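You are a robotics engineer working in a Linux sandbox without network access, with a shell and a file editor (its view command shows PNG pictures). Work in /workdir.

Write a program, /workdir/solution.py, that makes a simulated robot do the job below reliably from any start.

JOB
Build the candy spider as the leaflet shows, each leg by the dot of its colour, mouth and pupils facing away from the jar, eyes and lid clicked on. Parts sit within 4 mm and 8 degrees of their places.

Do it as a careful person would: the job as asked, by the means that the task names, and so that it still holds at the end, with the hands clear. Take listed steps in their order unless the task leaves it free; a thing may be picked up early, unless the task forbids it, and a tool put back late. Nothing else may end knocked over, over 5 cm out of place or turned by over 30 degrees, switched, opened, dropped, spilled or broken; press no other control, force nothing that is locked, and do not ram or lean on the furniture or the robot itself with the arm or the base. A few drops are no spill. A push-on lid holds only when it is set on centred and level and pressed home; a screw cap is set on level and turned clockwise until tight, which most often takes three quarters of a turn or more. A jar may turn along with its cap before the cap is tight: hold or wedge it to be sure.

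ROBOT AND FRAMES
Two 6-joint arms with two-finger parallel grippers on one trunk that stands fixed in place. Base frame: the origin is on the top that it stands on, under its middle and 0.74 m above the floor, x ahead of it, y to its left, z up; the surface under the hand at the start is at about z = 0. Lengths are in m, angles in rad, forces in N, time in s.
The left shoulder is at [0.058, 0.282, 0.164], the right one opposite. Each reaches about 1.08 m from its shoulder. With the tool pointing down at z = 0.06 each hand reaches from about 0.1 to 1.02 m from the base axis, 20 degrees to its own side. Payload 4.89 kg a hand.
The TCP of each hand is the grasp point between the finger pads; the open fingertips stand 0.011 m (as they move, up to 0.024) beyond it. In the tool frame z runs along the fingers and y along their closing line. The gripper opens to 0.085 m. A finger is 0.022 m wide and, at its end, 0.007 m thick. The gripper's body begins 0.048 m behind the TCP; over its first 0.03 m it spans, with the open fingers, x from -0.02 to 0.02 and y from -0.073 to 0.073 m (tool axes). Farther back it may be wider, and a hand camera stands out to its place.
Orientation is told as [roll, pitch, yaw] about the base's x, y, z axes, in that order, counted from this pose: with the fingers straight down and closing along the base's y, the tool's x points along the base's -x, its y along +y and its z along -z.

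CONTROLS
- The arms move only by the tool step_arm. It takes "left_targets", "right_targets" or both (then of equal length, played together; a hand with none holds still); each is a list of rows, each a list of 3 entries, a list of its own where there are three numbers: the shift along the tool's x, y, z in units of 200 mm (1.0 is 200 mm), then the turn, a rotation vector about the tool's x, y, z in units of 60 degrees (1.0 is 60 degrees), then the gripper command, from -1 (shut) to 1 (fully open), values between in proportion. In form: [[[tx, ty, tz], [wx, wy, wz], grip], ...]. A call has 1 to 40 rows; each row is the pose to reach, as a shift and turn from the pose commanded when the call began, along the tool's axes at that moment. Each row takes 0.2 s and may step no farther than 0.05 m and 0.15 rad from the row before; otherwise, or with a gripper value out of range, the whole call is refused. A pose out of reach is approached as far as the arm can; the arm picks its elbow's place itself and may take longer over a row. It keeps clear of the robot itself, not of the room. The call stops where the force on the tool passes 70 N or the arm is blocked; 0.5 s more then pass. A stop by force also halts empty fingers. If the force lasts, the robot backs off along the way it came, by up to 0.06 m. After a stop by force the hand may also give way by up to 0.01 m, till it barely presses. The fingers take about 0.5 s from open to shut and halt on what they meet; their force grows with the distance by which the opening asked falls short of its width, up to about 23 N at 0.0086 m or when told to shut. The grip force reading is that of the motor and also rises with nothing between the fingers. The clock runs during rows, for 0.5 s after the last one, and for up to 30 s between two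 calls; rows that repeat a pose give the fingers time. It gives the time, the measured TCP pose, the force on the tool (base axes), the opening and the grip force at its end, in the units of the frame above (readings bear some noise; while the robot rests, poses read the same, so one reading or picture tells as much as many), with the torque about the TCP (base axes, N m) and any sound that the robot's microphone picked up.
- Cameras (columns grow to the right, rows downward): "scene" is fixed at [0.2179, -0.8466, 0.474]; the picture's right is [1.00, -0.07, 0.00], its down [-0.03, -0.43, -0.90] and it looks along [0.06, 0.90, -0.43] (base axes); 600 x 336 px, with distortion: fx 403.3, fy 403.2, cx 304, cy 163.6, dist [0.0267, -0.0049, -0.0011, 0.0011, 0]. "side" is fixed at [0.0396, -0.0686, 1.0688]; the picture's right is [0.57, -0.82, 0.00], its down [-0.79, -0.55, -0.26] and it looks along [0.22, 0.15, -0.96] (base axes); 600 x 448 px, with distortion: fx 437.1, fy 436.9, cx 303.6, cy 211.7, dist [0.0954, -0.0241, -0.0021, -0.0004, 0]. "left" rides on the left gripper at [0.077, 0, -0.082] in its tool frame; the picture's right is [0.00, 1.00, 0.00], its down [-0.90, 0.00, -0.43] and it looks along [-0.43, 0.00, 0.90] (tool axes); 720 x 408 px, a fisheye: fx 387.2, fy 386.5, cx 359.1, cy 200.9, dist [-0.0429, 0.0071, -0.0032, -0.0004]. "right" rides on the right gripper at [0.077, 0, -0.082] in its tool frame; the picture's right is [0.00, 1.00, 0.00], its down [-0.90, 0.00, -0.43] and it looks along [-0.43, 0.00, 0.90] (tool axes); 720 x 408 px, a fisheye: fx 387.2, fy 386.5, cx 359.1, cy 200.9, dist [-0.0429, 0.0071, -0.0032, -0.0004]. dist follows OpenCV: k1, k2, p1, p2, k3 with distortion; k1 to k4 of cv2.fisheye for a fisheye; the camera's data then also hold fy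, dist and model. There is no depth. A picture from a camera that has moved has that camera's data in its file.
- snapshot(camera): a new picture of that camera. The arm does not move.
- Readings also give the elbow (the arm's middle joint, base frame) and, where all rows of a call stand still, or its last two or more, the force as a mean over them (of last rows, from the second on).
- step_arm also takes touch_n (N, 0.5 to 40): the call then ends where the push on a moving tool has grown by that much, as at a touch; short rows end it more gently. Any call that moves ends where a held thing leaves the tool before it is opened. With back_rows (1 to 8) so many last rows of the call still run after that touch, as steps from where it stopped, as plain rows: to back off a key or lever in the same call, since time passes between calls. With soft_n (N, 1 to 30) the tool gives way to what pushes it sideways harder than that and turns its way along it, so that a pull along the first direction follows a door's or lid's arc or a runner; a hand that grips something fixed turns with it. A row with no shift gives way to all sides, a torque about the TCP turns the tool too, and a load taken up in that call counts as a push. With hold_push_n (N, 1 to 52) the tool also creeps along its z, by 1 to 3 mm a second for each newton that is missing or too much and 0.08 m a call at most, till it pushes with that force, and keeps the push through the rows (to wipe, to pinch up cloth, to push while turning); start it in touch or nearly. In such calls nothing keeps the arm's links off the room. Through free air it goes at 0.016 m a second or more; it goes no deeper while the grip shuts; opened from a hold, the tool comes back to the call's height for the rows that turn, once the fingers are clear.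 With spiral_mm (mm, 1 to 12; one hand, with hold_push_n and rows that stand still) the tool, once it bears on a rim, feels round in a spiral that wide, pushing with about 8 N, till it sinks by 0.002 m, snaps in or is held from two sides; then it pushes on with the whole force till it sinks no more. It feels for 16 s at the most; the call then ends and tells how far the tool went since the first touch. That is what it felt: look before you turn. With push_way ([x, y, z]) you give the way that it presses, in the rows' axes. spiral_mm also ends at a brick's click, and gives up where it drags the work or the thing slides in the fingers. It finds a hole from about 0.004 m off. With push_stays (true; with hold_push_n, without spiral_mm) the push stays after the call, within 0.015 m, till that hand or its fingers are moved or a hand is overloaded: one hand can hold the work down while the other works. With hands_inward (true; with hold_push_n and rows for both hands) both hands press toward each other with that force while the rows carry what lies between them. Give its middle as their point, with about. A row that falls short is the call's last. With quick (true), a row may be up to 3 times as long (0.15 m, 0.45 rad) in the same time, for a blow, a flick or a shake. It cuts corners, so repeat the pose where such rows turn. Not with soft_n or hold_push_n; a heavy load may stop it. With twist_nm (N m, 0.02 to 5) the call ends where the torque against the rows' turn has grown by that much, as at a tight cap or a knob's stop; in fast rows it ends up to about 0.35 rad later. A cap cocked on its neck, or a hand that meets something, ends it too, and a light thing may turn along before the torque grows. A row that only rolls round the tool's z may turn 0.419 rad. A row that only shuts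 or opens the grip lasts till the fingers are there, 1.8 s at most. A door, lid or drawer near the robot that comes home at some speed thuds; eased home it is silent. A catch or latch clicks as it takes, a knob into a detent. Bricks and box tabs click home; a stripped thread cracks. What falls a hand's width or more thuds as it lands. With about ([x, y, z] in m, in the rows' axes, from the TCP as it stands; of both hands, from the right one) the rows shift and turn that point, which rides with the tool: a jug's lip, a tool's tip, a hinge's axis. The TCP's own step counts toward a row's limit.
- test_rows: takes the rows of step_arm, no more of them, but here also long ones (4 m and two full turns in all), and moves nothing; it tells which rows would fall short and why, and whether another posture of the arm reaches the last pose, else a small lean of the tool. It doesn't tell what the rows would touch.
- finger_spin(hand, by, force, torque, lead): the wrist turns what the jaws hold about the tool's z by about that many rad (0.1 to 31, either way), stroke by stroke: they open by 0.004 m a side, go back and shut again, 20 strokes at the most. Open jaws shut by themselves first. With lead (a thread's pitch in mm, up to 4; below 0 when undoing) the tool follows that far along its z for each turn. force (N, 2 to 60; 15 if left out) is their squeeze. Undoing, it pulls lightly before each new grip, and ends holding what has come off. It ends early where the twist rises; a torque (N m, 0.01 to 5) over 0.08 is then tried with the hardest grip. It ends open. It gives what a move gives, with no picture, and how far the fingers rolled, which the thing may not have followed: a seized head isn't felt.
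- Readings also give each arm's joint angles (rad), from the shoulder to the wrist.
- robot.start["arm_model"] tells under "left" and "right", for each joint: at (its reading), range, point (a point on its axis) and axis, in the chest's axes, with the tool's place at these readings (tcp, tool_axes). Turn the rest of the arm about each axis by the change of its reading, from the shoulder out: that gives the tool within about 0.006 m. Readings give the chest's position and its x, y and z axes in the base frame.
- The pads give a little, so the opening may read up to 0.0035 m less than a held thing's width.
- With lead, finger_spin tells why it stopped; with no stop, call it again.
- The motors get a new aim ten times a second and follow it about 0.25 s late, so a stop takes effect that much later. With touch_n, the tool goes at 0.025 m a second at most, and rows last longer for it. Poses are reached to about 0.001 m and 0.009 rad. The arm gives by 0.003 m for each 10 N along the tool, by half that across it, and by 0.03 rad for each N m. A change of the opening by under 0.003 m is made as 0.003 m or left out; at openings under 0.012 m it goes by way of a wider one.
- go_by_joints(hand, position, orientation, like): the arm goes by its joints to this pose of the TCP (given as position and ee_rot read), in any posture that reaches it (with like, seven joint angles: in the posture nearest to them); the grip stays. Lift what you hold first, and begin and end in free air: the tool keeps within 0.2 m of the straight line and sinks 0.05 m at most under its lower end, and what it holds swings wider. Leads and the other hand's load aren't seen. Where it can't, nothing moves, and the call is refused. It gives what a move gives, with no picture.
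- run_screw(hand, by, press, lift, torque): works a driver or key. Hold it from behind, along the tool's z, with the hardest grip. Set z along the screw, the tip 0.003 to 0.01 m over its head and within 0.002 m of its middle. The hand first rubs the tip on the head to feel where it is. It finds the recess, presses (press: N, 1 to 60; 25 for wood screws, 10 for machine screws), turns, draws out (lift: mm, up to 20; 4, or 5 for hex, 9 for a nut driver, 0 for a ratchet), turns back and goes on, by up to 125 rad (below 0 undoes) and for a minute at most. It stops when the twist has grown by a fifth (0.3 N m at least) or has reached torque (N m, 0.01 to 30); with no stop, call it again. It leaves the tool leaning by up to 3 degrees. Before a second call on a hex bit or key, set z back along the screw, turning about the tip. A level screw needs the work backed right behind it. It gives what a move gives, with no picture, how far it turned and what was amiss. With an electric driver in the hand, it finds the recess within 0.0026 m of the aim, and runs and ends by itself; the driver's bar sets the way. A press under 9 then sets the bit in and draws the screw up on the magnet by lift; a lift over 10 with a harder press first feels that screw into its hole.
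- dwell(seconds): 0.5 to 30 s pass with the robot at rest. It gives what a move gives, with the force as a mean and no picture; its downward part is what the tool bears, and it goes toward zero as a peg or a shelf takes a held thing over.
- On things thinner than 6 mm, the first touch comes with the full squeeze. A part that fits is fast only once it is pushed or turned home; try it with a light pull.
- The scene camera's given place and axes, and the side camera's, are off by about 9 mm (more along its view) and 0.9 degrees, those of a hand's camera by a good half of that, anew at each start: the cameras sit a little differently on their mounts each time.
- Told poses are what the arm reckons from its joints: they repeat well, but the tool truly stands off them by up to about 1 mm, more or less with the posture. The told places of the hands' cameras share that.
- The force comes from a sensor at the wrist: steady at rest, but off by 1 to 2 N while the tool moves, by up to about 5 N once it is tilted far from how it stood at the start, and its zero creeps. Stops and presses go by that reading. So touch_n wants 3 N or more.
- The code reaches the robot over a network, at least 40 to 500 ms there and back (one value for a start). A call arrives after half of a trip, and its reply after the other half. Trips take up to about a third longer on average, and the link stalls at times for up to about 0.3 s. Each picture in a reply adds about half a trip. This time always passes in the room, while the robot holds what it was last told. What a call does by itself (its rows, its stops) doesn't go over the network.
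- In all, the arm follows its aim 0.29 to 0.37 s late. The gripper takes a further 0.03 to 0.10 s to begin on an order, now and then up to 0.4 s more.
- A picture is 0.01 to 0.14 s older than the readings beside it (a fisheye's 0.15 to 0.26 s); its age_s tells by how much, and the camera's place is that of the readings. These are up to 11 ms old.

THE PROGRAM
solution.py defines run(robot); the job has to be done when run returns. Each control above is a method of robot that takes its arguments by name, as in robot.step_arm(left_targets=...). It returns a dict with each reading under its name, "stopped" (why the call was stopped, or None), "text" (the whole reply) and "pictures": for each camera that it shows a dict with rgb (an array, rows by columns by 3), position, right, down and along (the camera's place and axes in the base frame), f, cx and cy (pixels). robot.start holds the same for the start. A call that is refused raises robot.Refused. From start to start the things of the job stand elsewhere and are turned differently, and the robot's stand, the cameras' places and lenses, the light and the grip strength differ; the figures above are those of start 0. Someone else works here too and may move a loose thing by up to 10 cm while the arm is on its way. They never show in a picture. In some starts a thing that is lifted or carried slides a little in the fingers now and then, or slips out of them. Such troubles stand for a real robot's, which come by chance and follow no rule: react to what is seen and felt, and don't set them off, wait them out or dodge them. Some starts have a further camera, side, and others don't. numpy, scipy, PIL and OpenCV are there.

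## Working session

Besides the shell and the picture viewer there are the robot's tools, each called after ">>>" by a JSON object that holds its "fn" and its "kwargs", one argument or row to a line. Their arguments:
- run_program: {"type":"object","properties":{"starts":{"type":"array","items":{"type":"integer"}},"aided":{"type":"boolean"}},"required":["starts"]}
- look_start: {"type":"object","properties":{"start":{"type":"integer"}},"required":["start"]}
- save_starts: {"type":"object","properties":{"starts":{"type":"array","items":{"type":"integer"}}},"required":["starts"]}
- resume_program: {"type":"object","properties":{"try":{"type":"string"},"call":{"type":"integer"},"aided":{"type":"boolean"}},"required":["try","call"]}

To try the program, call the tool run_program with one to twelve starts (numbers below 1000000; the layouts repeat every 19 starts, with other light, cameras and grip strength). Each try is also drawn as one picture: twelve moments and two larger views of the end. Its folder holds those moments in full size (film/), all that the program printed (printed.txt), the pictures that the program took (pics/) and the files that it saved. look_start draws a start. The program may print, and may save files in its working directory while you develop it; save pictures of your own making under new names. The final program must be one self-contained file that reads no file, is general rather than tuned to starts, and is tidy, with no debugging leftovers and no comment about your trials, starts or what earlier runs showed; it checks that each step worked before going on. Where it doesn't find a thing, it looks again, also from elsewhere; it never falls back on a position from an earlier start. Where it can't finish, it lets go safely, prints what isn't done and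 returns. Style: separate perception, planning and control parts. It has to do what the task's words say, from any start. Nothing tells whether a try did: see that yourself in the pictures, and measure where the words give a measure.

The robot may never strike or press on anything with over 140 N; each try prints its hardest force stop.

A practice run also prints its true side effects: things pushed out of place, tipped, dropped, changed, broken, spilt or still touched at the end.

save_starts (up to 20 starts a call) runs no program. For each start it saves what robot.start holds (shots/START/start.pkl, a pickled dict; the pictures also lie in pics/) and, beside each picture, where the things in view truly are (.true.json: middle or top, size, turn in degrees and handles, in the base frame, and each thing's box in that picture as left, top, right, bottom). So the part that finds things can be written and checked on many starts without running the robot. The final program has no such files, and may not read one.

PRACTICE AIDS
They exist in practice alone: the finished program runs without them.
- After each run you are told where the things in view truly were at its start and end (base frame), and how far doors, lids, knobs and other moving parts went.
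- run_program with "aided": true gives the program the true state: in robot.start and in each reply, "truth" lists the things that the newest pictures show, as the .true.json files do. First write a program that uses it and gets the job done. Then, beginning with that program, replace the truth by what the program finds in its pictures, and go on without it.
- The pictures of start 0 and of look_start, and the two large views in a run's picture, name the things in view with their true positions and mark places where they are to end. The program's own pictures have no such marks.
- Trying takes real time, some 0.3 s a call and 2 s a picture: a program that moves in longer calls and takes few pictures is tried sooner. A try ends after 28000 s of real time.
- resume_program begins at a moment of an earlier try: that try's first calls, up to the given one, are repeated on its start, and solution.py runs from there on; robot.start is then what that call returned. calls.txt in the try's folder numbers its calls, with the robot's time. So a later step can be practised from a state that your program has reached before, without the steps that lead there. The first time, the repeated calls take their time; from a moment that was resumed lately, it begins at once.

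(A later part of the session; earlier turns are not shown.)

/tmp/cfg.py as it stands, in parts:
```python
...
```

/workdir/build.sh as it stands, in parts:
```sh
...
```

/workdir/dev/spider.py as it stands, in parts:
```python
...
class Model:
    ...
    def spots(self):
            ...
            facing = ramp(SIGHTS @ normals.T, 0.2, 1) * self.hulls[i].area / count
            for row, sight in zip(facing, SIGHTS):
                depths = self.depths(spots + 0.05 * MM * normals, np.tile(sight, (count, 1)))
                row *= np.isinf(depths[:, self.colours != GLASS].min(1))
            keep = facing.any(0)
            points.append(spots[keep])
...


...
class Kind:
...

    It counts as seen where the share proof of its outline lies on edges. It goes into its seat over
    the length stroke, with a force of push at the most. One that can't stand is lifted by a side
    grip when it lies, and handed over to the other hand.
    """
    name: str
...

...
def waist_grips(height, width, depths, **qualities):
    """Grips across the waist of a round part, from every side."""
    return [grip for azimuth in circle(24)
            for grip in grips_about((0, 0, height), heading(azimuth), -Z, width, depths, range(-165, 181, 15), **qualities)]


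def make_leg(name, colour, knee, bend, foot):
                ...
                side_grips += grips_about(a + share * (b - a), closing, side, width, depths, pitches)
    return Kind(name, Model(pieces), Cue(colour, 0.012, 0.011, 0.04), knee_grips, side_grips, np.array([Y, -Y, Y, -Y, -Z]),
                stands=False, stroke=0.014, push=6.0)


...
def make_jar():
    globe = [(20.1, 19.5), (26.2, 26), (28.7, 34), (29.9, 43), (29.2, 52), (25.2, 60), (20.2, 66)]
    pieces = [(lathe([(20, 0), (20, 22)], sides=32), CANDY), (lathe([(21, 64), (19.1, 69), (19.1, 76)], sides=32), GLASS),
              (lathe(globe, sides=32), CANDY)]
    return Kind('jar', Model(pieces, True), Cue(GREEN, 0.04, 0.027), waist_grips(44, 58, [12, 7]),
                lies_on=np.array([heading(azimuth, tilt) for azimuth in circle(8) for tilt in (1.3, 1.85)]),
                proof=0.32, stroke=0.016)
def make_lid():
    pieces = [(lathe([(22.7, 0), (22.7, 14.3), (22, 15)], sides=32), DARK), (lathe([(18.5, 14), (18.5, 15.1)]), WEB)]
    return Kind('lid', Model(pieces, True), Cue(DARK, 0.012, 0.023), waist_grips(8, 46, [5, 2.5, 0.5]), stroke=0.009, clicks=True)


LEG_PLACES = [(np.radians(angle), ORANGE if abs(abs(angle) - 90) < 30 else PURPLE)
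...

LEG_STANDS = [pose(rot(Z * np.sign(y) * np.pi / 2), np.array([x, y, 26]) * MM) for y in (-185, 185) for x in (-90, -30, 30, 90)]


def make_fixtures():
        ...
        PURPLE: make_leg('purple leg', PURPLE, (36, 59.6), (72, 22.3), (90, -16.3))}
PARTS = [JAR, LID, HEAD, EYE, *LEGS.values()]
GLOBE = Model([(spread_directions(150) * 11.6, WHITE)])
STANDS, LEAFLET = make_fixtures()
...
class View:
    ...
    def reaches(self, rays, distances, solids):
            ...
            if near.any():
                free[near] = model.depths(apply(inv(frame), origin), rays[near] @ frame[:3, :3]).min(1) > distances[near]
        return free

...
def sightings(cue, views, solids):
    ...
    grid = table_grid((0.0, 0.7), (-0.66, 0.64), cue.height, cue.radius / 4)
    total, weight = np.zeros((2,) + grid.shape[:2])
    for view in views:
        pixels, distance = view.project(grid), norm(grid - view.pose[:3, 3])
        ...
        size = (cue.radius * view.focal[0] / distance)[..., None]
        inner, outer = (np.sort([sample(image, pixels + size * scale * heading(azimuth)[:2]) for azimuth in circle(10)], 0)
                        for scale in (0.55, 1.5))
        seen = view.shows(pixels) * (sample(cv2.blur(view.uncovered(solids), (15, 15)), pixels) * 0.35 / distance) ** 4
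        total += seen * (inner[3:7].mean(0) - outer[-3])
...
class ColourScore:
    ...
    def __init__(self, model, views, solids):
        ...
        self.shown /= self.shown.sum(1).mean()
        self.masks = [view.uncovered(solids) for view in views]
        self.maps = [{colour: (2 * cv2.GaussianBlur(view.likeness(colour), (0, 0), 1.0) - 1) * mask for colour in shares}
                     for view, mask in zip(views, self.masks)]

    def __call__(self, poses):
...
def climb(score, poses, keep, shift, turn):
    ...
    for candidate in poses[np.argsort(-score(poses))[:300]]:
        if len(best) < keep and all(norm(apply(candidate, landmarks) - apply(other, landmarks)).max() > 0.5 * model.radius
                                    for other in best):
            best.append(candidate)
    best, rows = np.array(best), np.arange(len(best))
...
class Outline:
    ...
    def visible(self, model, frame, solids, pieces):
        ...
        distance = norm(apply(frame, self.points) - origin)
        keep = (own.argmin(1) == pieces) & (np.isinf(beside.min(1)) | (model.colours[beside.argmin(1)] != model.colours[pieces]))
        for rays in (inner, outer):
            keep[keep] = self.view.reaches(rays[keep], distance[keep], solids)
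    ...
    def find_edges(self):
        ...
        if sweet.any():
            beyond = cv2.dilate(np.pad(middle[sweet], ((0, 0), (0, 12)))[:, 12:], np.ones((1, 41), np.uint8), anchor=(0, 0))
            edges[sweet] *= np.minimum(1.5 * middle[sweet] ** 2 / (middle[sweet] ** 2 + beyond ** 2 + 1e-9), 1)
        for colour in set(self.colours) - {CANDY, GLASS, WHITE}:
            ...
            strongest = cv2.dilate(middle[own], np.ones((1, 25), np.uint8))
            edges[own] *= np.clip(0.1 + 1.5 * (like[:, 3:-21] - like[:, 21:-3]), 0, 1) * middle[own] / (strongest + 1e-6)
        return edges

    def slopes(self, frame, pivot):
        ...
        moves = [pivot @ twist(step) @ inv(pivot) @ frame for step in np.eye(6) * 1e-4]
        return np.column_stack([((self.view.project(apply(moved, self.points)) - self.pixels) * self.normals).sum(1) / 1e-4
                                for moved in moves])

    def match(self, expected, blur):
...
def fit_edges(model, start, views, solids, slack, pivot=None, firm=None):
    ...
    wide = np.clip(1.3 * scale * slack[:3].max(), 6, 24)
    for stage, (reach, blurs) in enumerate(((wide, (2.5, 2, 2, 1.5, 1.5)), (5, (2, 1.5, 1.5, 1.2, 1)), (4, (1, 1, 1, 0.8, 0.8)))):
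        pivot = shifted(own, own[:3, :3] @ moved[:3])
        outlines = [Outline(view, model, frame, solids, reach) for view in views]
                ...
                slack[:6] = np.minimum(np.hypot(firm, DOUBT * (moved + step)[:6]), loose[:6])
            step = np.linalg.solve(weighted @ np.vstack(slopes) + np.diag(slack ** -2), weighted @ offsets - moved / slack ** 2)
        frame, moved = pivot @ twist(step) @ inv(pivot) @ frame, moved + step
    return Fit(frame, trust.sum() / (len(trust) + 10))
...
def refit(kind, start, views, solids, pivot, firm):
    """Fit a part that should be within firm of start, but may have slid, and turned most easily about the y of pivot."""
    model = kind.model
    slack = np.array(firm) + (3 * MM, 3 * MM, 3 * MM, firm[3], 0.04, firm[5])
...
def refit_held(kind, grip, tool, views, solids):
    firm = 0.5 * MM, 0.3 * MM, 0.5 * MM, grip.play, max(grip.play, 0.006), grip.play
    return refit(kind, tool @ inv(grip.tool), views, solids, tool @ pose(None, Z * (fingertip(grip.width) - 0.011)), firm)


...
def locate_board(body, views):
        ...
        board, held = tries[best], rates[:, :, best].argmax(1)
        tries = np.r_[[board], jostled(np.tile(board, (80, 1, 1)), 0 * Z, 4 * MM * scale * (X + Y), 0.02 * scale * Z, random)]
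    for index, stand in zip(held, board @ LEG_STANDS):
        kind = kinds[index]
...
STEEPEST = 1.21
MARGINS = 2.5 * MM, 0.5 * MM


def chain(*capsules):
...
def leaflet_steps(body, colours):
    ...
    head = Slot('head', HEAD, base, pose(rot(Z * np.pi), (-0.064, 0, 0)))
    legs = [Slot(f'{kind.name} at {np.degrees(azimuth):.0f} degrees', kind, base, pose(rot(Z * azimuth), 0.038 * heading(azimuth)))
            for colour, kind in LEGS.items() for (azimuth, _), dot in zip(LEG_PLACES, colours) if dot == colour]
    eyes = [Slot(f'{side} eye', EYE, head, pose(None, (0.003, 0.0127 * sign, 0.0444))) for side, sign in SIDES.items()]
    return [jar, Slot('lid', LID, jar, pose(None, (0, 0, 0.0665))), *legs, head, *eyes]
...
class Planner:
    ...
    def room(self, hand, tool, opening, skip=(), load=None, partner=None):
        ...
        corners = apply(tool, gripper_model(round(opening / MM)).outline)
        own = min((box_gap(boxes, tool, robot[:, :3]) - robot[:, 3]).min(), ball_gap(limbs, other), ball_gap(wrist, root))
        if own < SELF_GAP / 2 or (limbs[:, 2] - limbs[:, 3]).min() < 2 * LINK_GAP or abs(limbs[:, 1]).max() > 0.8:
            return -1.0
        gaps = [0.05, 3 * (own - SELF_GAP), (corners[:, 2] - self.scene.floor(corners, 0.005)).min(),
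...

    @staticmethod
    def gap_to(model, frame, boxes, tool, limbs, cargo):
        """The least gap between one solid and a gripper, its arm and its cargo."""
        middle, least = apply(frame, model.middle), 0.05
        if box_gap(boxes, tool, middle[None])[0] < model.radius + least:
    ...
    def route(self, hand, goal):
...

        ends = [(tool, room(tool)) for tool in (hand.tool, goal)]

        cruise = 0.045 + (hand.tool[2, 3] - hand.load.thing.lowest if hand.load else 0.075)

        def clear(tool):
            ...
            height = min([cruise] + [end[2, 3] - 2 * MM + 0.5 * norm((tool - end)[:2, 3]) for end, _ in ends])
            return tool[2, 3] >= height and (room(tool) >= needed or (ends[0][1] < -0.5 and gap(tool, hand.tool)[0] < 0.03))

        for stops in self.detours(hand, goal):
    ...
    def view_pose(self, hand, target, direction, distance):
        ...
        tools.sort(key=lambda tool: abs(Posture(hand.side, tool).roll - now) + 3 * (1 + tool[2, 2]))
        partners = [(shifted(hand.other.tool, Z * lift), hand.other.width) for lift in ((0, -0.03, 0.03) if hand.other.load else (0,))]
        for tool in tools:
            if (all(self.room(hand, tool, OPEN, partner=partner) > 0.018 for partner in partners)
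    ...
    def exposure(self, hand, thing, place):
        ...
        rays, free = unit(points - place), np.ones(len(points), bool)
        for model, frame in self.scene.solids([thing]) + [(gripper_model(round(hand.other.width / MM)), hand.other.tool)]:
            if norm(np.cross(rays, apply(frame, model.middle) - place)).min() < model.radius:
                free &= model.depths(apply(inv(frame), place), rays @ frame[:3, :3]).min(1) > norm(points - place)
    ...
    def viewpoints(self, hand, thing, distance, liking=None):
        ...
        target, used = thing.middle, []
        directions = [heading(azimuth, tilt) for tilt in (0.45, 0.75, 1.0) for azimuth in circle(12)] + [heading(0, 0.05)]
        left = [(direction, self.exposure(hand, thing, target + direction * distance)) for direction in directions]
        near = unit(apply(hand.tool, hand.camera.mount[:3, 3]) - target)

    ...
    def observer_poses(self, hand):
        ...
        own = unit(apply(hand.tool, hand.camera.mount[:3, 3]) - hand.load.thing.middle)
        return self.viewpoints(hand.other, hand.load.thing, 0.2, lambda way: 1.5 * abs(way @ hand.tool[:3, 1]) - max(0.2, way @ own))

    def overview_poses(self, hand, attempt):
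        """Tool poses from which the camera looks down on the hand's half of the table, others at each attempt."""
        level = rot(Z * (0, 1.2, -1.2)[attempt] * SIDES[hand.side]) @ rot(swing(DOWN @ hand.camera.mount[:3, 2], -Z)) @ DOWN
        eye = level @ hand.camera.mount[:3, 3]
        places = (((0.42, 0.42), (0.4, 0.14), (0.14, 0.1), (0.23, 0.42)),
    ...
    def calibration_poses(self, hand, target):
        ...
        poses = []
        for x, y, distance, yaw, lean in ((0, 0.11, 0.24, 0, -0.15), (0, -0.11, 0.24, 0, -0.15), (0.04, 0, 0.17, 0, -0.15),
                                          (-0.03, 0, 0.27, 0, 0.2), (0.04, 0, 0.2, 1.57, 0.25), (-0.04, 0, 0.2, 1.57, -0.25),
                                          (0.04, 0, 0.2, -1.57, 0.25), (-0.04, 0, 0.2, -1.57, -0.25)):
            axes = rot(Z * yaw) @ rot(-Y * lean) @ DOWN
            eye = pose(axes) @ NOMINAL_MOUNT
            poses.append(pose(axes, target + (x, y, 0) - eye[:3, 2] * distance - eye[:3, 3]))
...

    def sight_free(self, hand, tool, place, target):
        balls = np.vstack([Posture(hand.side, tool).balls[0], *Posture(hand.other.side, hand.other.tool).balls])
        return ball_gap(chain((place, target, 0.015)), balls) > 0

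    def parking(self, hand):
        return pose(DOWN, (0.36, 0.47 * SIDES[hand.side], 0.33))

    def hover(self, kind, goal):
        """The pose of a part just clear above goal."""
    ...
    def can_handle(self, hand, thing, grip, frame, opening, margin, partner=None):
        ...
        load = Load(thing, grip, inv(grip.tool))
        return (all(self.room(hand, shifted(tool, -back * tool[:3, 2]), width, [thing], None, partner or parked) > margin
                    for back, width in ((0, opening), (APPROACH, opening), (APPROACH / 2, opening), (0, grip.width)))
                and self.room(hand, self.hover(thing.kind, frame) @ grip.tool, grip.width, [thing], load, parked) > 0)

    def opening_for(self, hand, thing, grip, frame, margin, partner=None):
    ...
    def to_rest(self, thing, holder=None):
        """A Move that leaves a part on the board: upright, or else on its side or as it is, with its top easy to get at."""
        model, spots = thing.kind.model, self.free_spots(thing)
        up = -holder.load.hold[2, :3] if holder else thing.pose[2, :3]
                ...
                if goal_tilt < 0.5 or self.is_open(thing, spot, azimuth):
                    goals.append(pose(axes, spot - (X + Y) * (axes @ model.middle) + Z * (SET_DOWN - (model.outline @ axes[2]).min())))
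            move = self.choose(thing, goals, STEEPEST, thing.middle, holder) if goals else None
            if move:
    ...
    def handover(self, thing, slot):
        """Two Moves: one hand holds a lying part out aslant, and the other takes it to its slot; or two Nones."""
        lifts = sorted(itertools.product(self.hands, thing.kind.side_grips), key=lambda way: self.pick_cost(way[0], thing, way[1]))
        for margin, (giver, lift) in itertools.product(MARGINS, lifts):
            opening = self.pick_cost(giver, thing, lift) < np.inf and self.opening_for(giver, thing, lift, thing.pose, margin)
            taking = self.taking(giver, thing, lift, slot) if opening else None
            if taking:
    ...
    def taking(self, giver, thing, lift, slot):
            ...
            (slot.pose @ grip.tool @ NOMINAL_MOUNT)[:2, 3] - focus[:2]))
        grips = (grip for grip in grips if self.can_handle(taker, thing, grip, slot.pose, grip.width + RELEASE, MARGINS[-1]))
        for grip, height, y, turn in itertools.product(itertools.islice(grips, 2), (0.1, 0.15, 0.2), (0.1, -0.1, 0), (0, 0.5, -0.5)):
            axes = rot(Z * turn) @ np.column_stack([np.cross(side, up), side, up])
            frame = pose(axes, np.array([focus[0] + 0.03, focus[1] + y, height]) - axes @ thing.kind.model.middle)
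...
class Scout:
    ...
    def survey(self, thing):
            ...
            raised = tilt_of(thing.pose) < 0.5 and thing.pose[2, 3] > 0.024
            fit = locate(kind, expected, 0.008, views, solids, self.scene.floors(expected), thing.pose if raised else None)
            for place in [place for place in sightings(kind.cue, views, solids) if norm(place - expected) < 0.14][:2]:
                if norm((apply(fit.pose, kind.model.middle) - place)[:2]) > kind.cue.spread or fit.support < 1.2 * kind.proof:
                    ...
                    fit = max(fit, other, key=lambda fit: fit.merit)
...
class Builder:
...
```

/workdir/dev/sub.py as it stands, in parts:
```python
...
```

```bash
cd /workdir && cp -r src /tmp/src_v5 && cp dev/spider.py /tmp/spider_v5.py && head -20 dev/data.py && ./py - <<'EOF'
from sub import *
# ---- models
sub('m','''    return [grip for azimuth in circle(24)
            for grip in grips_about((0, 0, height), heading(azimuth), -Z, width, depths, range(-165, 181, 15), **qualities)]
''','''    pitches = range(-165, 181, 15)
    return [grip for azimuth in circle(24)
            for grip in grips_about((0, 0, height), heading(azimuth), -Z, width, depths, pitches, **qualities)]
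''')
sub('m','''    return Kind(name, Model(pieces), Cue(colour, 0.012, 0.011, 0.04), knee_grips, side_grips, np.array([Y, -Y, Y, -Y, -Z]),
                stands=False, stroke=0.014, push=6.0)
''','''    return Kind(name, Model(pieces), Cue(colour, 0.012, 0.011, 0.04), knee_grips, side_grips,
                lies_on=np.array([Y, -Y, Y, -Y, -Z]), stands=False, stroke=0.014, push=6.0)
''')
sub('m','''    pieces = [(lathe([(20, 0), (20, 22)], sides=32), CANDY), (lathe([(21, 64), (19.1, 69), (19.1, 76)], sides=32), GLASS),
              (lathe(globe, sides=32), CANDY)]
''','''    pieces = [(lathe([(20, 0), (20, 22)], sides=32), CANDY),
              (lathe([(21, 64), (19.1, 69), (19.1, 76)], sides=32), GLASS),
              (lathe(globe, sides=32), CANDY)]
''')
sub('m','''waist_grips(8, 46, [5, 2.5, 0.5]), stroke=0.009, clicks=True)
''','''waist_grips(8, 46, [5, 2.5, 0.5]),
                stroke=0.009, clicks=True)
''')
sub('m','''np.array([x, y, 26]) * MM) for y in (-185, 185) for x in (-90, -30, 30, 90)]
''','''np.array([x, y, 26]) * MM)
              for y in (-185, 185) for x in (-90, -30, 30, 90)]
''')
sub('m','''PARTS = [JAR, LID, HEAD, EYE, *LEGS.values()]
''','')
sub('m','''    It counts as seen where the share proof of its outline lies on edges. It goes into its seat over
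    the length stroke, with a force of push at the most. One that can't stand is lifted by a side
    grip when it lies, and handed over to the other hand.
''','''    lies_on lists its directions that may point down after a fall, and wobble is the most that it
    leans when it stands. It counts as seen where the share proof of its outline lies on edges. It
    goes into its seat over the length stroke, with a force of push at the most, and may sit turned
    by leeway. One that can't stand is lifted by a side grip when it lies, and handed over.
''')
sub('m','''            for row, sight in zip(facing, SIGHTS):
                depths = self.depths(spots + 0.05 * MM * normals, np.tile(sight, (count, 1)))
                row *= np.isinf(depths[:, self.colours != GLASS].min(1))
''','''            for row, sight in enumerate(SIGHTS):
                depths = self.depths(spots + 0.05 * MM * normals, np.tile(sight, (count, 1)))
                facing[row] *= np.isinf(depths[:, self.colours != GLASS].min(1))
''')
# ---- perception
sub('p','''                free[near] = model.depths(apply(inv(frame), origin), rays[near] @ frame[:3, :3]).min(1) > distances[near]
''','''                depths = model.depths(apply(inv(frame), origin), rays[near] @ frame[:3, :3])
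                free[near] = depths.min(1) > distances[near]
''')
sub('p','''    total, weight = np.zeros((2,) + grid.shape[:2])
''','''    ring = heading(circle(10), np.full(10, np.pi / 2))[:2].T
    total, weight = np.zeros((2,) + grid.shape[:2])
''')
sub('p','''        inner, outer = (np.sort([sample(image, pixels + size * scale * heading(azimuth)[:2]) for azimuth in circle(10)], 0)
                        for scale in (0.55, 1.5))
''','''        inner, outer = (np.sort([sample(image, pixels + size * scale * way) for way in ring], 0)
                        for scale in (0.55, 1.5))
''')
sub('p','''        self.masks = [view.uncovered(solids) for view in views]
        self.maps = [{colour: (2 * cv2.GaussianBlur(view.likeness(colour), (0, 0), 1.0) - 1) * mask for colour in shares}
                     for view, mask in zip(views, self.masks)]
''','''        self.maps = []
        for view in views:
            mask = view.uncovered(solids)
            self.maps.append({colour: (2 * cv2.GaussianBlur(view.likeness(colour), (0, 0), 1.0) - 1) * mask
                              for colour in shares})
''')
sub('p','''        if len(best) < keep and all(norm(apply(candidate, landmarks) - apply(other, landmarks)).max() > 0.5 * model.radius
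                                    for other in best):
''','''        apart = (norm(apply(candidate, landmarks) - apply(other, landmarks)).max() for other in best)
        if len(best) < keep and all(distance > 0.5 * model.radius for distance in apart):
''')
sub('p','''        keep = (own.argmin(1) == pieces) & (np.isinf(beside.min(1)) | (model.colours[beside.argmin(1)] != model.colours[pieces]))
''','''        borders = np.isinf(beside.min(1)) | (model.colours[beside.argmin(1)] != model.colours[pieces])
        keep = (own.argmin(1) == pieces) & borders
''')
sub('p','''            beyond = cv2.dilate(np.pad(middle[sweet], ((0, 0), (0, 12)))[:, 12:], np.ones((1, 41), np.uint8), anchor=(0, 0))
''','''            farther = np.pad(middle[sweet], ((0, 0), (0, 12)))[:, 12:]
            beyond = cv2.dilate(farther, np.ones((1, 41), np.uint8), anchor=(0, 0))
''')
sub('p','''            edges[own] *= np.clip(0.1 + 1.5 * (like[:, 3:-21] - like[:, 21:-3]), 0, 1) * middle[own] / (strongest + 1e-6)
''','''            colour_ends = np.clip(0.1 + 1.5 * (like[:, 3:-21] - like[:, 21:-3]), 0, 1)
            edges[own] *= colour_ends * middle[own] / (strongest + 1e-6)
''')
sub('p','''        return np.column_stack([((self.view.project(apply(moved, self.points)) - self.pixels) * self.normals).sum(1) / 1e-4
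                                for moved in moves])
''','''        shifts = [self.view.project(apply(moved, self.points)) - self.pixels for moved in moves]
        return np.column_stack([(shift * self.normals).sum(1) / 1e-4 for shift in shifts])
''')
sub('p','''    for stage, (reach, blurs) in enumerate(((wide, (2.5, 2, 2, 1.5, 1.5)), (5, (2, 1.5, 1.5, 1.2, 1)), (4, (1, 1, 1, 0.8, 0.8)))):
''','''    stages = (wide, (2.5, 2, 2, 1.5, 1.5)), (5, (2, 1.5, 1.5, 1.2, 1)), (4, (1, 1, 1, 0.8, 0.8))
    for stage, (reach, blurs) in enumerate(stages):
''')
sub('p','''            step = np.linalg.solve(weighted @ np.vstack(slopes) + np.diag(slack ** -2), weighted @ offsets - moved / slack ** 2)
''','''            stiffness = weighted @ np.vstack(slopes) + np.diag(slack ** -2)
            step = np.linalg.solve(stiffness, weighted @ offsets - moved / slack ** 2)
''')
sub('p','''    """Fit a part that should be within firm of start, but may have slid, and turned most easily about the y of pivot."""
''','''    """Fit a part that should be within firm of start, but may have slid, or turned (mostly about the y of pivot)."""
''')
sub('p','''    return refit(kind, tool @ inv(grip.tool), views, solids, tool @ pose(None, Z * (fingertip(grip.width) - 0.011)), firm)
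''','''    pads = tool @ pose(None, Z * (fingertip(grip.width) - 0.011))
    return refit(kind, tool @ inv(grip.tool), views, solids, pads, firm)
''')
sub('p','''        tries = np.r_[[board], jostled(np.tile(board, (80, 1, 1)), 0 * Z, 4 * MM * scale * (X + Y), 0.02 * scale * Z, random)]
''','''        near = jostled(np.tile(board, (80, 1, 1)), 0 * Z, 4 * MM * scale * (X + Y), 0.02 * scale * Z, random)
        tries = np.r_[[board], near]
''')
# ---- planning
sub('q','''    legs = [Slot(f'{kind.name} at {np.degrees(azimuth):.0f} degrees', kind, base, pose(rot(Z * azimuth), 0.038 * heading(azimuth)))
''','''    legs = [Slot(f'{kind.name} at {np.degrees(azimuth):.0f} degrees', kind, base,
                 pose(rot(Z * azimuth), 0.038 * heading(azimuth)))
''')
sub('q','''        own = min((box_gap(boxes, tool, robot[:, :3]) - robot[:, 3]).min(), ball_gap(limbs, other), ball_gap(wrist, root))
''','''        own = min((box_gap(boxes, tool, robot[:, :3]) - robot[:, 3]).min(),
                  ball_gap(limbs, other), ball_gap(wrist, root))
''')
sub('q','''        ends = [(tool, room(tool)) for tool in (hand.tool, goal)]

        cruise''','''        ends = [(tool, room(tool)) for tool in (hand.tool, goal)]
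        cruise''')
sub('q','''            return tool[2, 3] >= height and (room(tool) >= needed or (ends[0][1] < -0.5 and gap(tool, hand.tool)[0] < 0.03))
''','''            escaping = ends[0][1] < -0.5 and gap(tool, hand.tool)[0] < 0.03
            return tool[2, 3] >= height and (escaping or room(tool) >= needed)
''')
sub('q','''        partners = [(shifted(hand.other.tool, Z * lift), hand.other.width) for lift in ((0, -0.03, 0.03) if hand.other.load else (0,))]
''','''        lifts = (0, -0.03, 0.03) if hand.other.load else (0,)
        partners = [(shifted(hand.other.tool, Z * lift), hand.other.width) for lift in lifts]
''')
sub('q','''        for model, frame in self.scene.solids([thing]) + [(gripper_model(round(hand.other.width / MM)), hand.other.tool)]:
''','''        other_gripper = gripper_model(round(hand.other.width / MM)), hand.other.tool
        for model, frame in self.scene.solids([thing]) + [other_gripper]:
''')
sub('q','''        directions = [heading(azimuth, tilt) for tilt in (0.45, 0.75, 1.0) for azimuth in circle(12)] + [heading(0, 0.05)]
        left = [(direction, self.exposure(hand, thing, target + direction * distance)) for direction in directions]
''','''        left = [(direction, self.exposure(hand, thing, target + direction * distance)) for direction in VIEW_DIRECTIONS]
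''')
sub('q','''MARGINS = 2.5 * MM, 0.5 * MM
''','''MARGINS = 2.5 * MM, 0.5 * MM
VIEW_DIRECTIONS = [heading(azimuth, tilt) for tilt in (0.45, 0.75, 1.0) for azimuth in circle(12)] + [heading(0, 0.05)]
''')
sub('q','''        return self.viewpoints(hand.other, hand.load.thing, 0.2, lambda way: 1.5 * abs(way @ hand.tool[:3, 1]) - max(0.2, way @ own))
''','''        return self.viewpoints(hand.other, hand.load.thing, 0.2,
                               lambda way: 1.5 * abs(way @ hand.tool[:3, 1]) - max(0.2, way @ own))
''')
sub('q','''    def overview_poses(self, hand, attempt):''','''    @staticmethod
    def overview_poses(hand, attempt):''')
sub('q','''        level = rot(Z * (0, 1.2, -1.2)[attempt] * SIDES[hand.side]) @ rot(swing(DOWN @ hand.camera.mount[:3, 2], -Z)) @ DOWN
''','''        turn = rot(Z * (0, 1.2, -1.2)[attempt] * SIDES[hand.side])
        level = turn @ rot(swing(DOWN @ hand.camera.mount[:3, 2], -Z)) @ DOWN
''')
sub('q','''        for x, y, distance, yaw, lean in ((0, 0.11, 0.24, 0, -0.15), (0, -0.11, 0.24, 0, -0.15), (0.04, 0, 0.17, 0, -0.15),
                                          (-0.03, 0, 0.27, 0, 0.2), (0.04, 0, 0.2, 1.57, 0.25), (-0.04, 0, 0.2, 1.57, -0.25),
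                                          (0.04, 0, 0.2, -1.57, 0.25), (-0.04, 0, 0.2, -1.57, -0.25)):
''','''        for x, y, distance, yaw, lean in ((0, 0.11, 0.24, 0, -0.15), (0, -0.11, 0.24, 0, -0.15),
                                          (0.04, 0, 0.17, 0, -0.15), (-0.03, 0, 0.27, 0, 0.2),
                                          (0.04, 0, 0.2, 1.57, 0.25), (-0.04, 0, 0.2, 1.57, -0.25),
                                          (0.04, 0, 0.2, -1.57, 0.25), (-0.04, 0, 0.2, -1.57, -0.25)):
''')
sub('q','''    def sight_free(self, hand, tool, place, target):
''','''    @staticmethod
    def sight_free(hand, tool, place, target):
        """Whether no arm is in the line of sight from place to target."""
''')
sub('q','''    def parking(self, hand):''','''    @staticmethod
    def parking(hand):''')
sub('q','''    def hover(self, kind, goal):''','''    @staticmethod
    def hover(kind, goal):''')
sub('q','''        return (all(self.room(hand, shifted(tool, -back * tool[:3, 2]), width, [thing], None, partner or parked) > margin
                    for back, width in ((0, opening), (APPROACH, opening), (APPROACH / 2, opening), (0, grip.width)))
                and self.room(hand, self.hover(thing.kind, frame) @ grip.tool, grip.width, [thing], load, parked) > 0)
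''','''        for back, width in ((0, opening), (APPROACH, opening), (APPROACH / 2, opening), (0, grip.width)):
            if self.room(hand, shifted(tool, -back * tool[:3, 2]), width, [thing], None, partner or parked) <= margin:
                return False
        return self.room(hand, self.hover(thing.kind, frame) @ grip.tool, grip.width, [thing], load, parked) > 0
''')
sub('q','''        """A Move that leaves a part on the board: upright, or else on its side or as it is, with its top easy to get at."""
''','''        """A Move that leaves a part on the board: upright, else on its side or as it is, its top easy to get at."""
''')
sub('q','''                    goals.append(pose(axes, spot - (X + Y) * (axes @ model.middle) + Z * (SET_DOWN - (model.outline @ axes[2]).min())))
''','''                    height = SET_DOWN - (model.outline @ axes[2]).min()
                    goals.append(pose(axes, spot - (X + Y) * (axes @ model.middle) + Z * height))
''')
between('q','''        lifts = sorted(itertools.product(self.hands''','''            taking = self.taking(''','''        lifts = [(self.pick_cost(hand, thing, grip), hand, grip) for hand in self.hands for grip in thing.kind.side_grips]
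        lifts = sorted((lift for lift in lifts if lift[0] < np.inf), key=lambda lift: lift[0])
        for margin, (_, giver, lift) in itertools.product(MARGINS, lifts):
            opening = self.opening_for(giver, thing, lift, thing.pose, margin)
''')
sub('q','''        lifts = [(self.pick_cost(hand, thing, grip), hand, grip) for hand in self.hands for grip in thing.kind.side_grips]
''','''        ways = itertools.product(self.hands, thing.kind.side_grips)
        lifts = [(self.pick_cost(hand, thing, grip), hand, grip) for hand, grip in ways]
''')
sub('q','''        grips = (grip for grip in grips if self.can_handle(taker, thing, grip, slot.pose, grip.width + RELEASE, MARGINS[-1]))
        for grip, height, y, turn in itertools.product(itertools.islice(grips, 2), (0.1, 0.15, 0.2), (0.1, -0.1, 0), (0, 0.5, -0.5)):
''','''        fitting = (grip for grip in grips
                   if self.can_handle(taker, thing, grip, slot.pose, grip.width + RELEASE, MARGINS[-1]))
        ways = itertools.product(itertools.islice(fitting, 2), (0.1, 0.15, 0.2), (0.1, -0.1, 0), (0, 0.5, -0.5))
        for grip, height, y, turn in ways:
''')
# ---- job
sub('j','''            fit = locate(kind, expected, 0.008, views, solids, self.scene.floors(expected), thing.pose if raised else None)
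            for place in [place for place in sightings(kind.cue, views, solids) if norm(place - expected) < 0.14][:2]:
                if norm((apply(fit.pose, kind.model.middle) - place)[:2]) > kind.cue.spread or fit.support < 1.2 * kind.proof:
''','''            hint = thing.pose if raised else None
            fit = locate(kind, expected, 0.008, views, solids, self.scene.floors(expected), hint)
            for place in [place for place in sightings(kind.cue, views, solids) if norm(place - expected) < 0.14][:2]:
                elsewhere = norm((apply(fit.pose, kind.model.middle) - place)[:2]) > kind.cue.spread
                if elsewhere or fit.support < 1.2 * kind.proof:
''')
sub('j','''        """A loose part of a kind, well measured: a known one, those that lie first, or else one that a search turns up."""
''','''        """A well measured loose part of a kind: a known one (those that lie first), or one that a search turns up."""
''')
sub('j','''        fit = fit_edges(thing.kind.model, thing.pose, [hand.look()], self.scene.solids([thing]), level_slack(2 * MM, 0.005))
''','''        views, solids = [hand.look()], self.scene.solids([thing])
        fit = fit_edges(thing.kind.model, thing.pose, views, solids, level_slack(2 * MM, 0.005))
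''')
sub('j','''            if (thing.pose - base.pose @ seat)[2, 3] < 3 * MM + 1.5 * MM * slot.kind.clicks and distance < 6 * MM and angle < 0.12:
''','''            proud = (thing.pose - base.pose @ seat)[2, 3]
            if proud < (4.5 if slot.kind.clicks else 3) * MM and distance < 6 * MM and angle < 0.12:
''')
sub('j','''                if not self.planner.can_handle(hand, thing, Grip(inv(hand.load.hold), 0), goal, hand.width + RELEASE, 0):
''','''                grip = Grip(inv(hand.load.hold), hand.width)
                if not self.planner.can_handle(hand, thing, grip, goal, hand.width + RELEASE, 0):
''')
EOF
./build.sh; awk 'length>120{print FILENAME":"FNR": "$0}' src/*.py; grep -ln "PARTS\|levelled\|\.masks" dev/*.py
```

```text
import glob,pickle,sys; sys.path.insert(0,'/workdir/dev')
from spider import *
from view import sheet,grid,gam
np.set_printoptions(linewidth=200,suppress=True,precision=4)
SETS={int(d.split('start')[1]):d for d in sorted(glob.glob('/workdir/runs/01[23]_start*'))}
def load_views(path):
    cams={'left':Camera(),'right':Camera()}; out=[]
    for e in pickle.load(open(path+'/log.pkl','rb')):
        if 'pic' not in e: continue
        pic=dict(e['pic']); pic['rgb']=cv2.imdecode(pic['rgb'],1)
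        v=View(pic,cams[e['side']],e['tool'],[(gripper_model(round(w/MM),T is e['tool']),T) for T,w in ((e['tool'],e['width']),e['other'])])
        v.tag,v.side,v.truth,v.entry=e['tag'],e['side'],e['truth'],e; out.append(v)
    balance_colours([v for v in out if v.tag=="over"])
    return out
KINDS={'spider body':BODY,'globe jar':JAR,'cobweb lid':LID,'spider head':HEAD,'googly eye':EYE,'short spider leg':LEGS[ORANGE],'long spider leg':LEGS[PURPLE]}
def truth_things(V):
    seen={}
    for v in V:
        for t in v.truth:
            if t['name'] in KINDS: seen[(t['name'],round(t['centre'][0],2),round(t['centre'][1],2))]=t
dev/st.py
```

```bash
cd /workdir && sed -i 's/^KINDS={/PARTS=[JAR,LID,HEAD,EYE,*LEGS.values()]\nKINDS={/' dev/data.py && cp /tmp/spider_v5.py dev/spider_old.py && ./py - <<'EOF'
from logs import *
import spider_old as O, spider as N
L=Log('028_start121')
def conv(M,V,S):
    km={k.name:k for k in [M.BODY,M.JAR,M.LID,M.HEAD,M.EYE,*M.LEGS.values()]}
    return km
ko=conv(O,0,0)
def old_args(c):
    V,S=L.args(c); out=[]
    for v in V:
        w=O.View.__new__(O.View); w.__dict__.update({k:x for k,x in v.__dict__.items() if k not in('maps','image')}); w.maps={}; out.append(w)
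    return out,S
worst=0;n=0
for c in L.calls[::3]:
    if c['fn']=='locate':
        V,S=L.args(c); a=N.locate(NAMES[c['kind']],c['place'],c['spread'],V,S,c['floors'],c['hint'])
        W,S=old_args(c); b=O.locate(ko[c['kind']],c['place'],c['spread'],W,S,c['floors'],c['hint'])
        s1=N.sightings(NAMES[c['kind']].cue,V,S); s2=O.sightings(ko[c['kind']].cue,W,S); assert np.allclose(s1,s2)
    elif c['fn']=='refit':
        V,S=L.args(c); a=N.refit(NAMES[c['kind']],c['start'],V,S,*c['more']); W,S=old_args(c); b=O.refit(ko[c['kind']],c['start'],W,S,*c['more'])
    else: continue
    worst=max(worst,abs(a.pose-b.pose).max()); n+=1
print(n,worst)
EOF
rm dev/spider_old.py; ./py - <<'EOF'
from st import *
sc,P,slots=restore('028_start121',324)
slot=[s for s in slots if s.thing is None][0]; print(slot.name)
for t in sc.things:
    if t.kind is slot.kind and tilt_of(t.pose)>0.5: print([mv(m) for m in P.handover(t,slot)])
EOF
grep -A3 "call 324" runs/028_start121/trace.txt
```

```text
28 0
purple leg at 39 degrees
['left cl [ 0.72 -0.    0.69] po [ 0. -1.  0.] at [0.063 0.022 0.032] open 0.034 goal [0.339 0.108 0.083] tilt 45', 'right cl [0. 1. 0.] po [ 0.  0. -1.] at [0.036 0.    0.071] open 0.036 goal [0.383 0.014 0.028] tilt 0']
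== purple leg at 39 degrees (call 324, 647s)
  choose purple leg of 1: None 0.0s
  handover left cl [ 0.72 -0.    0.69] po [ 0. -1.  0.] at [0.063 0.022 0.032] open 0.034 goal [0.339 0.108 0.083] tilt 45 | right cl [0. 1. 0.] po [ 0.  0. -1.] at [0.036 0.    0.071] open 0.036 goal [0.383 0.014 0.028] tilt 0 0.7s
    #325 l n17 t874 [0.4319 0.1316 0.0783] F [-0.8 -0.6  0.5] w 0.0851   
```

```bash
cd /workdir && echo "_CFG={}" > /tmp/cfg.py; ./build.sh /tmp/cfg.py dev/hook.py; python -m py_compile solution.py
```

```text
(no output)
```

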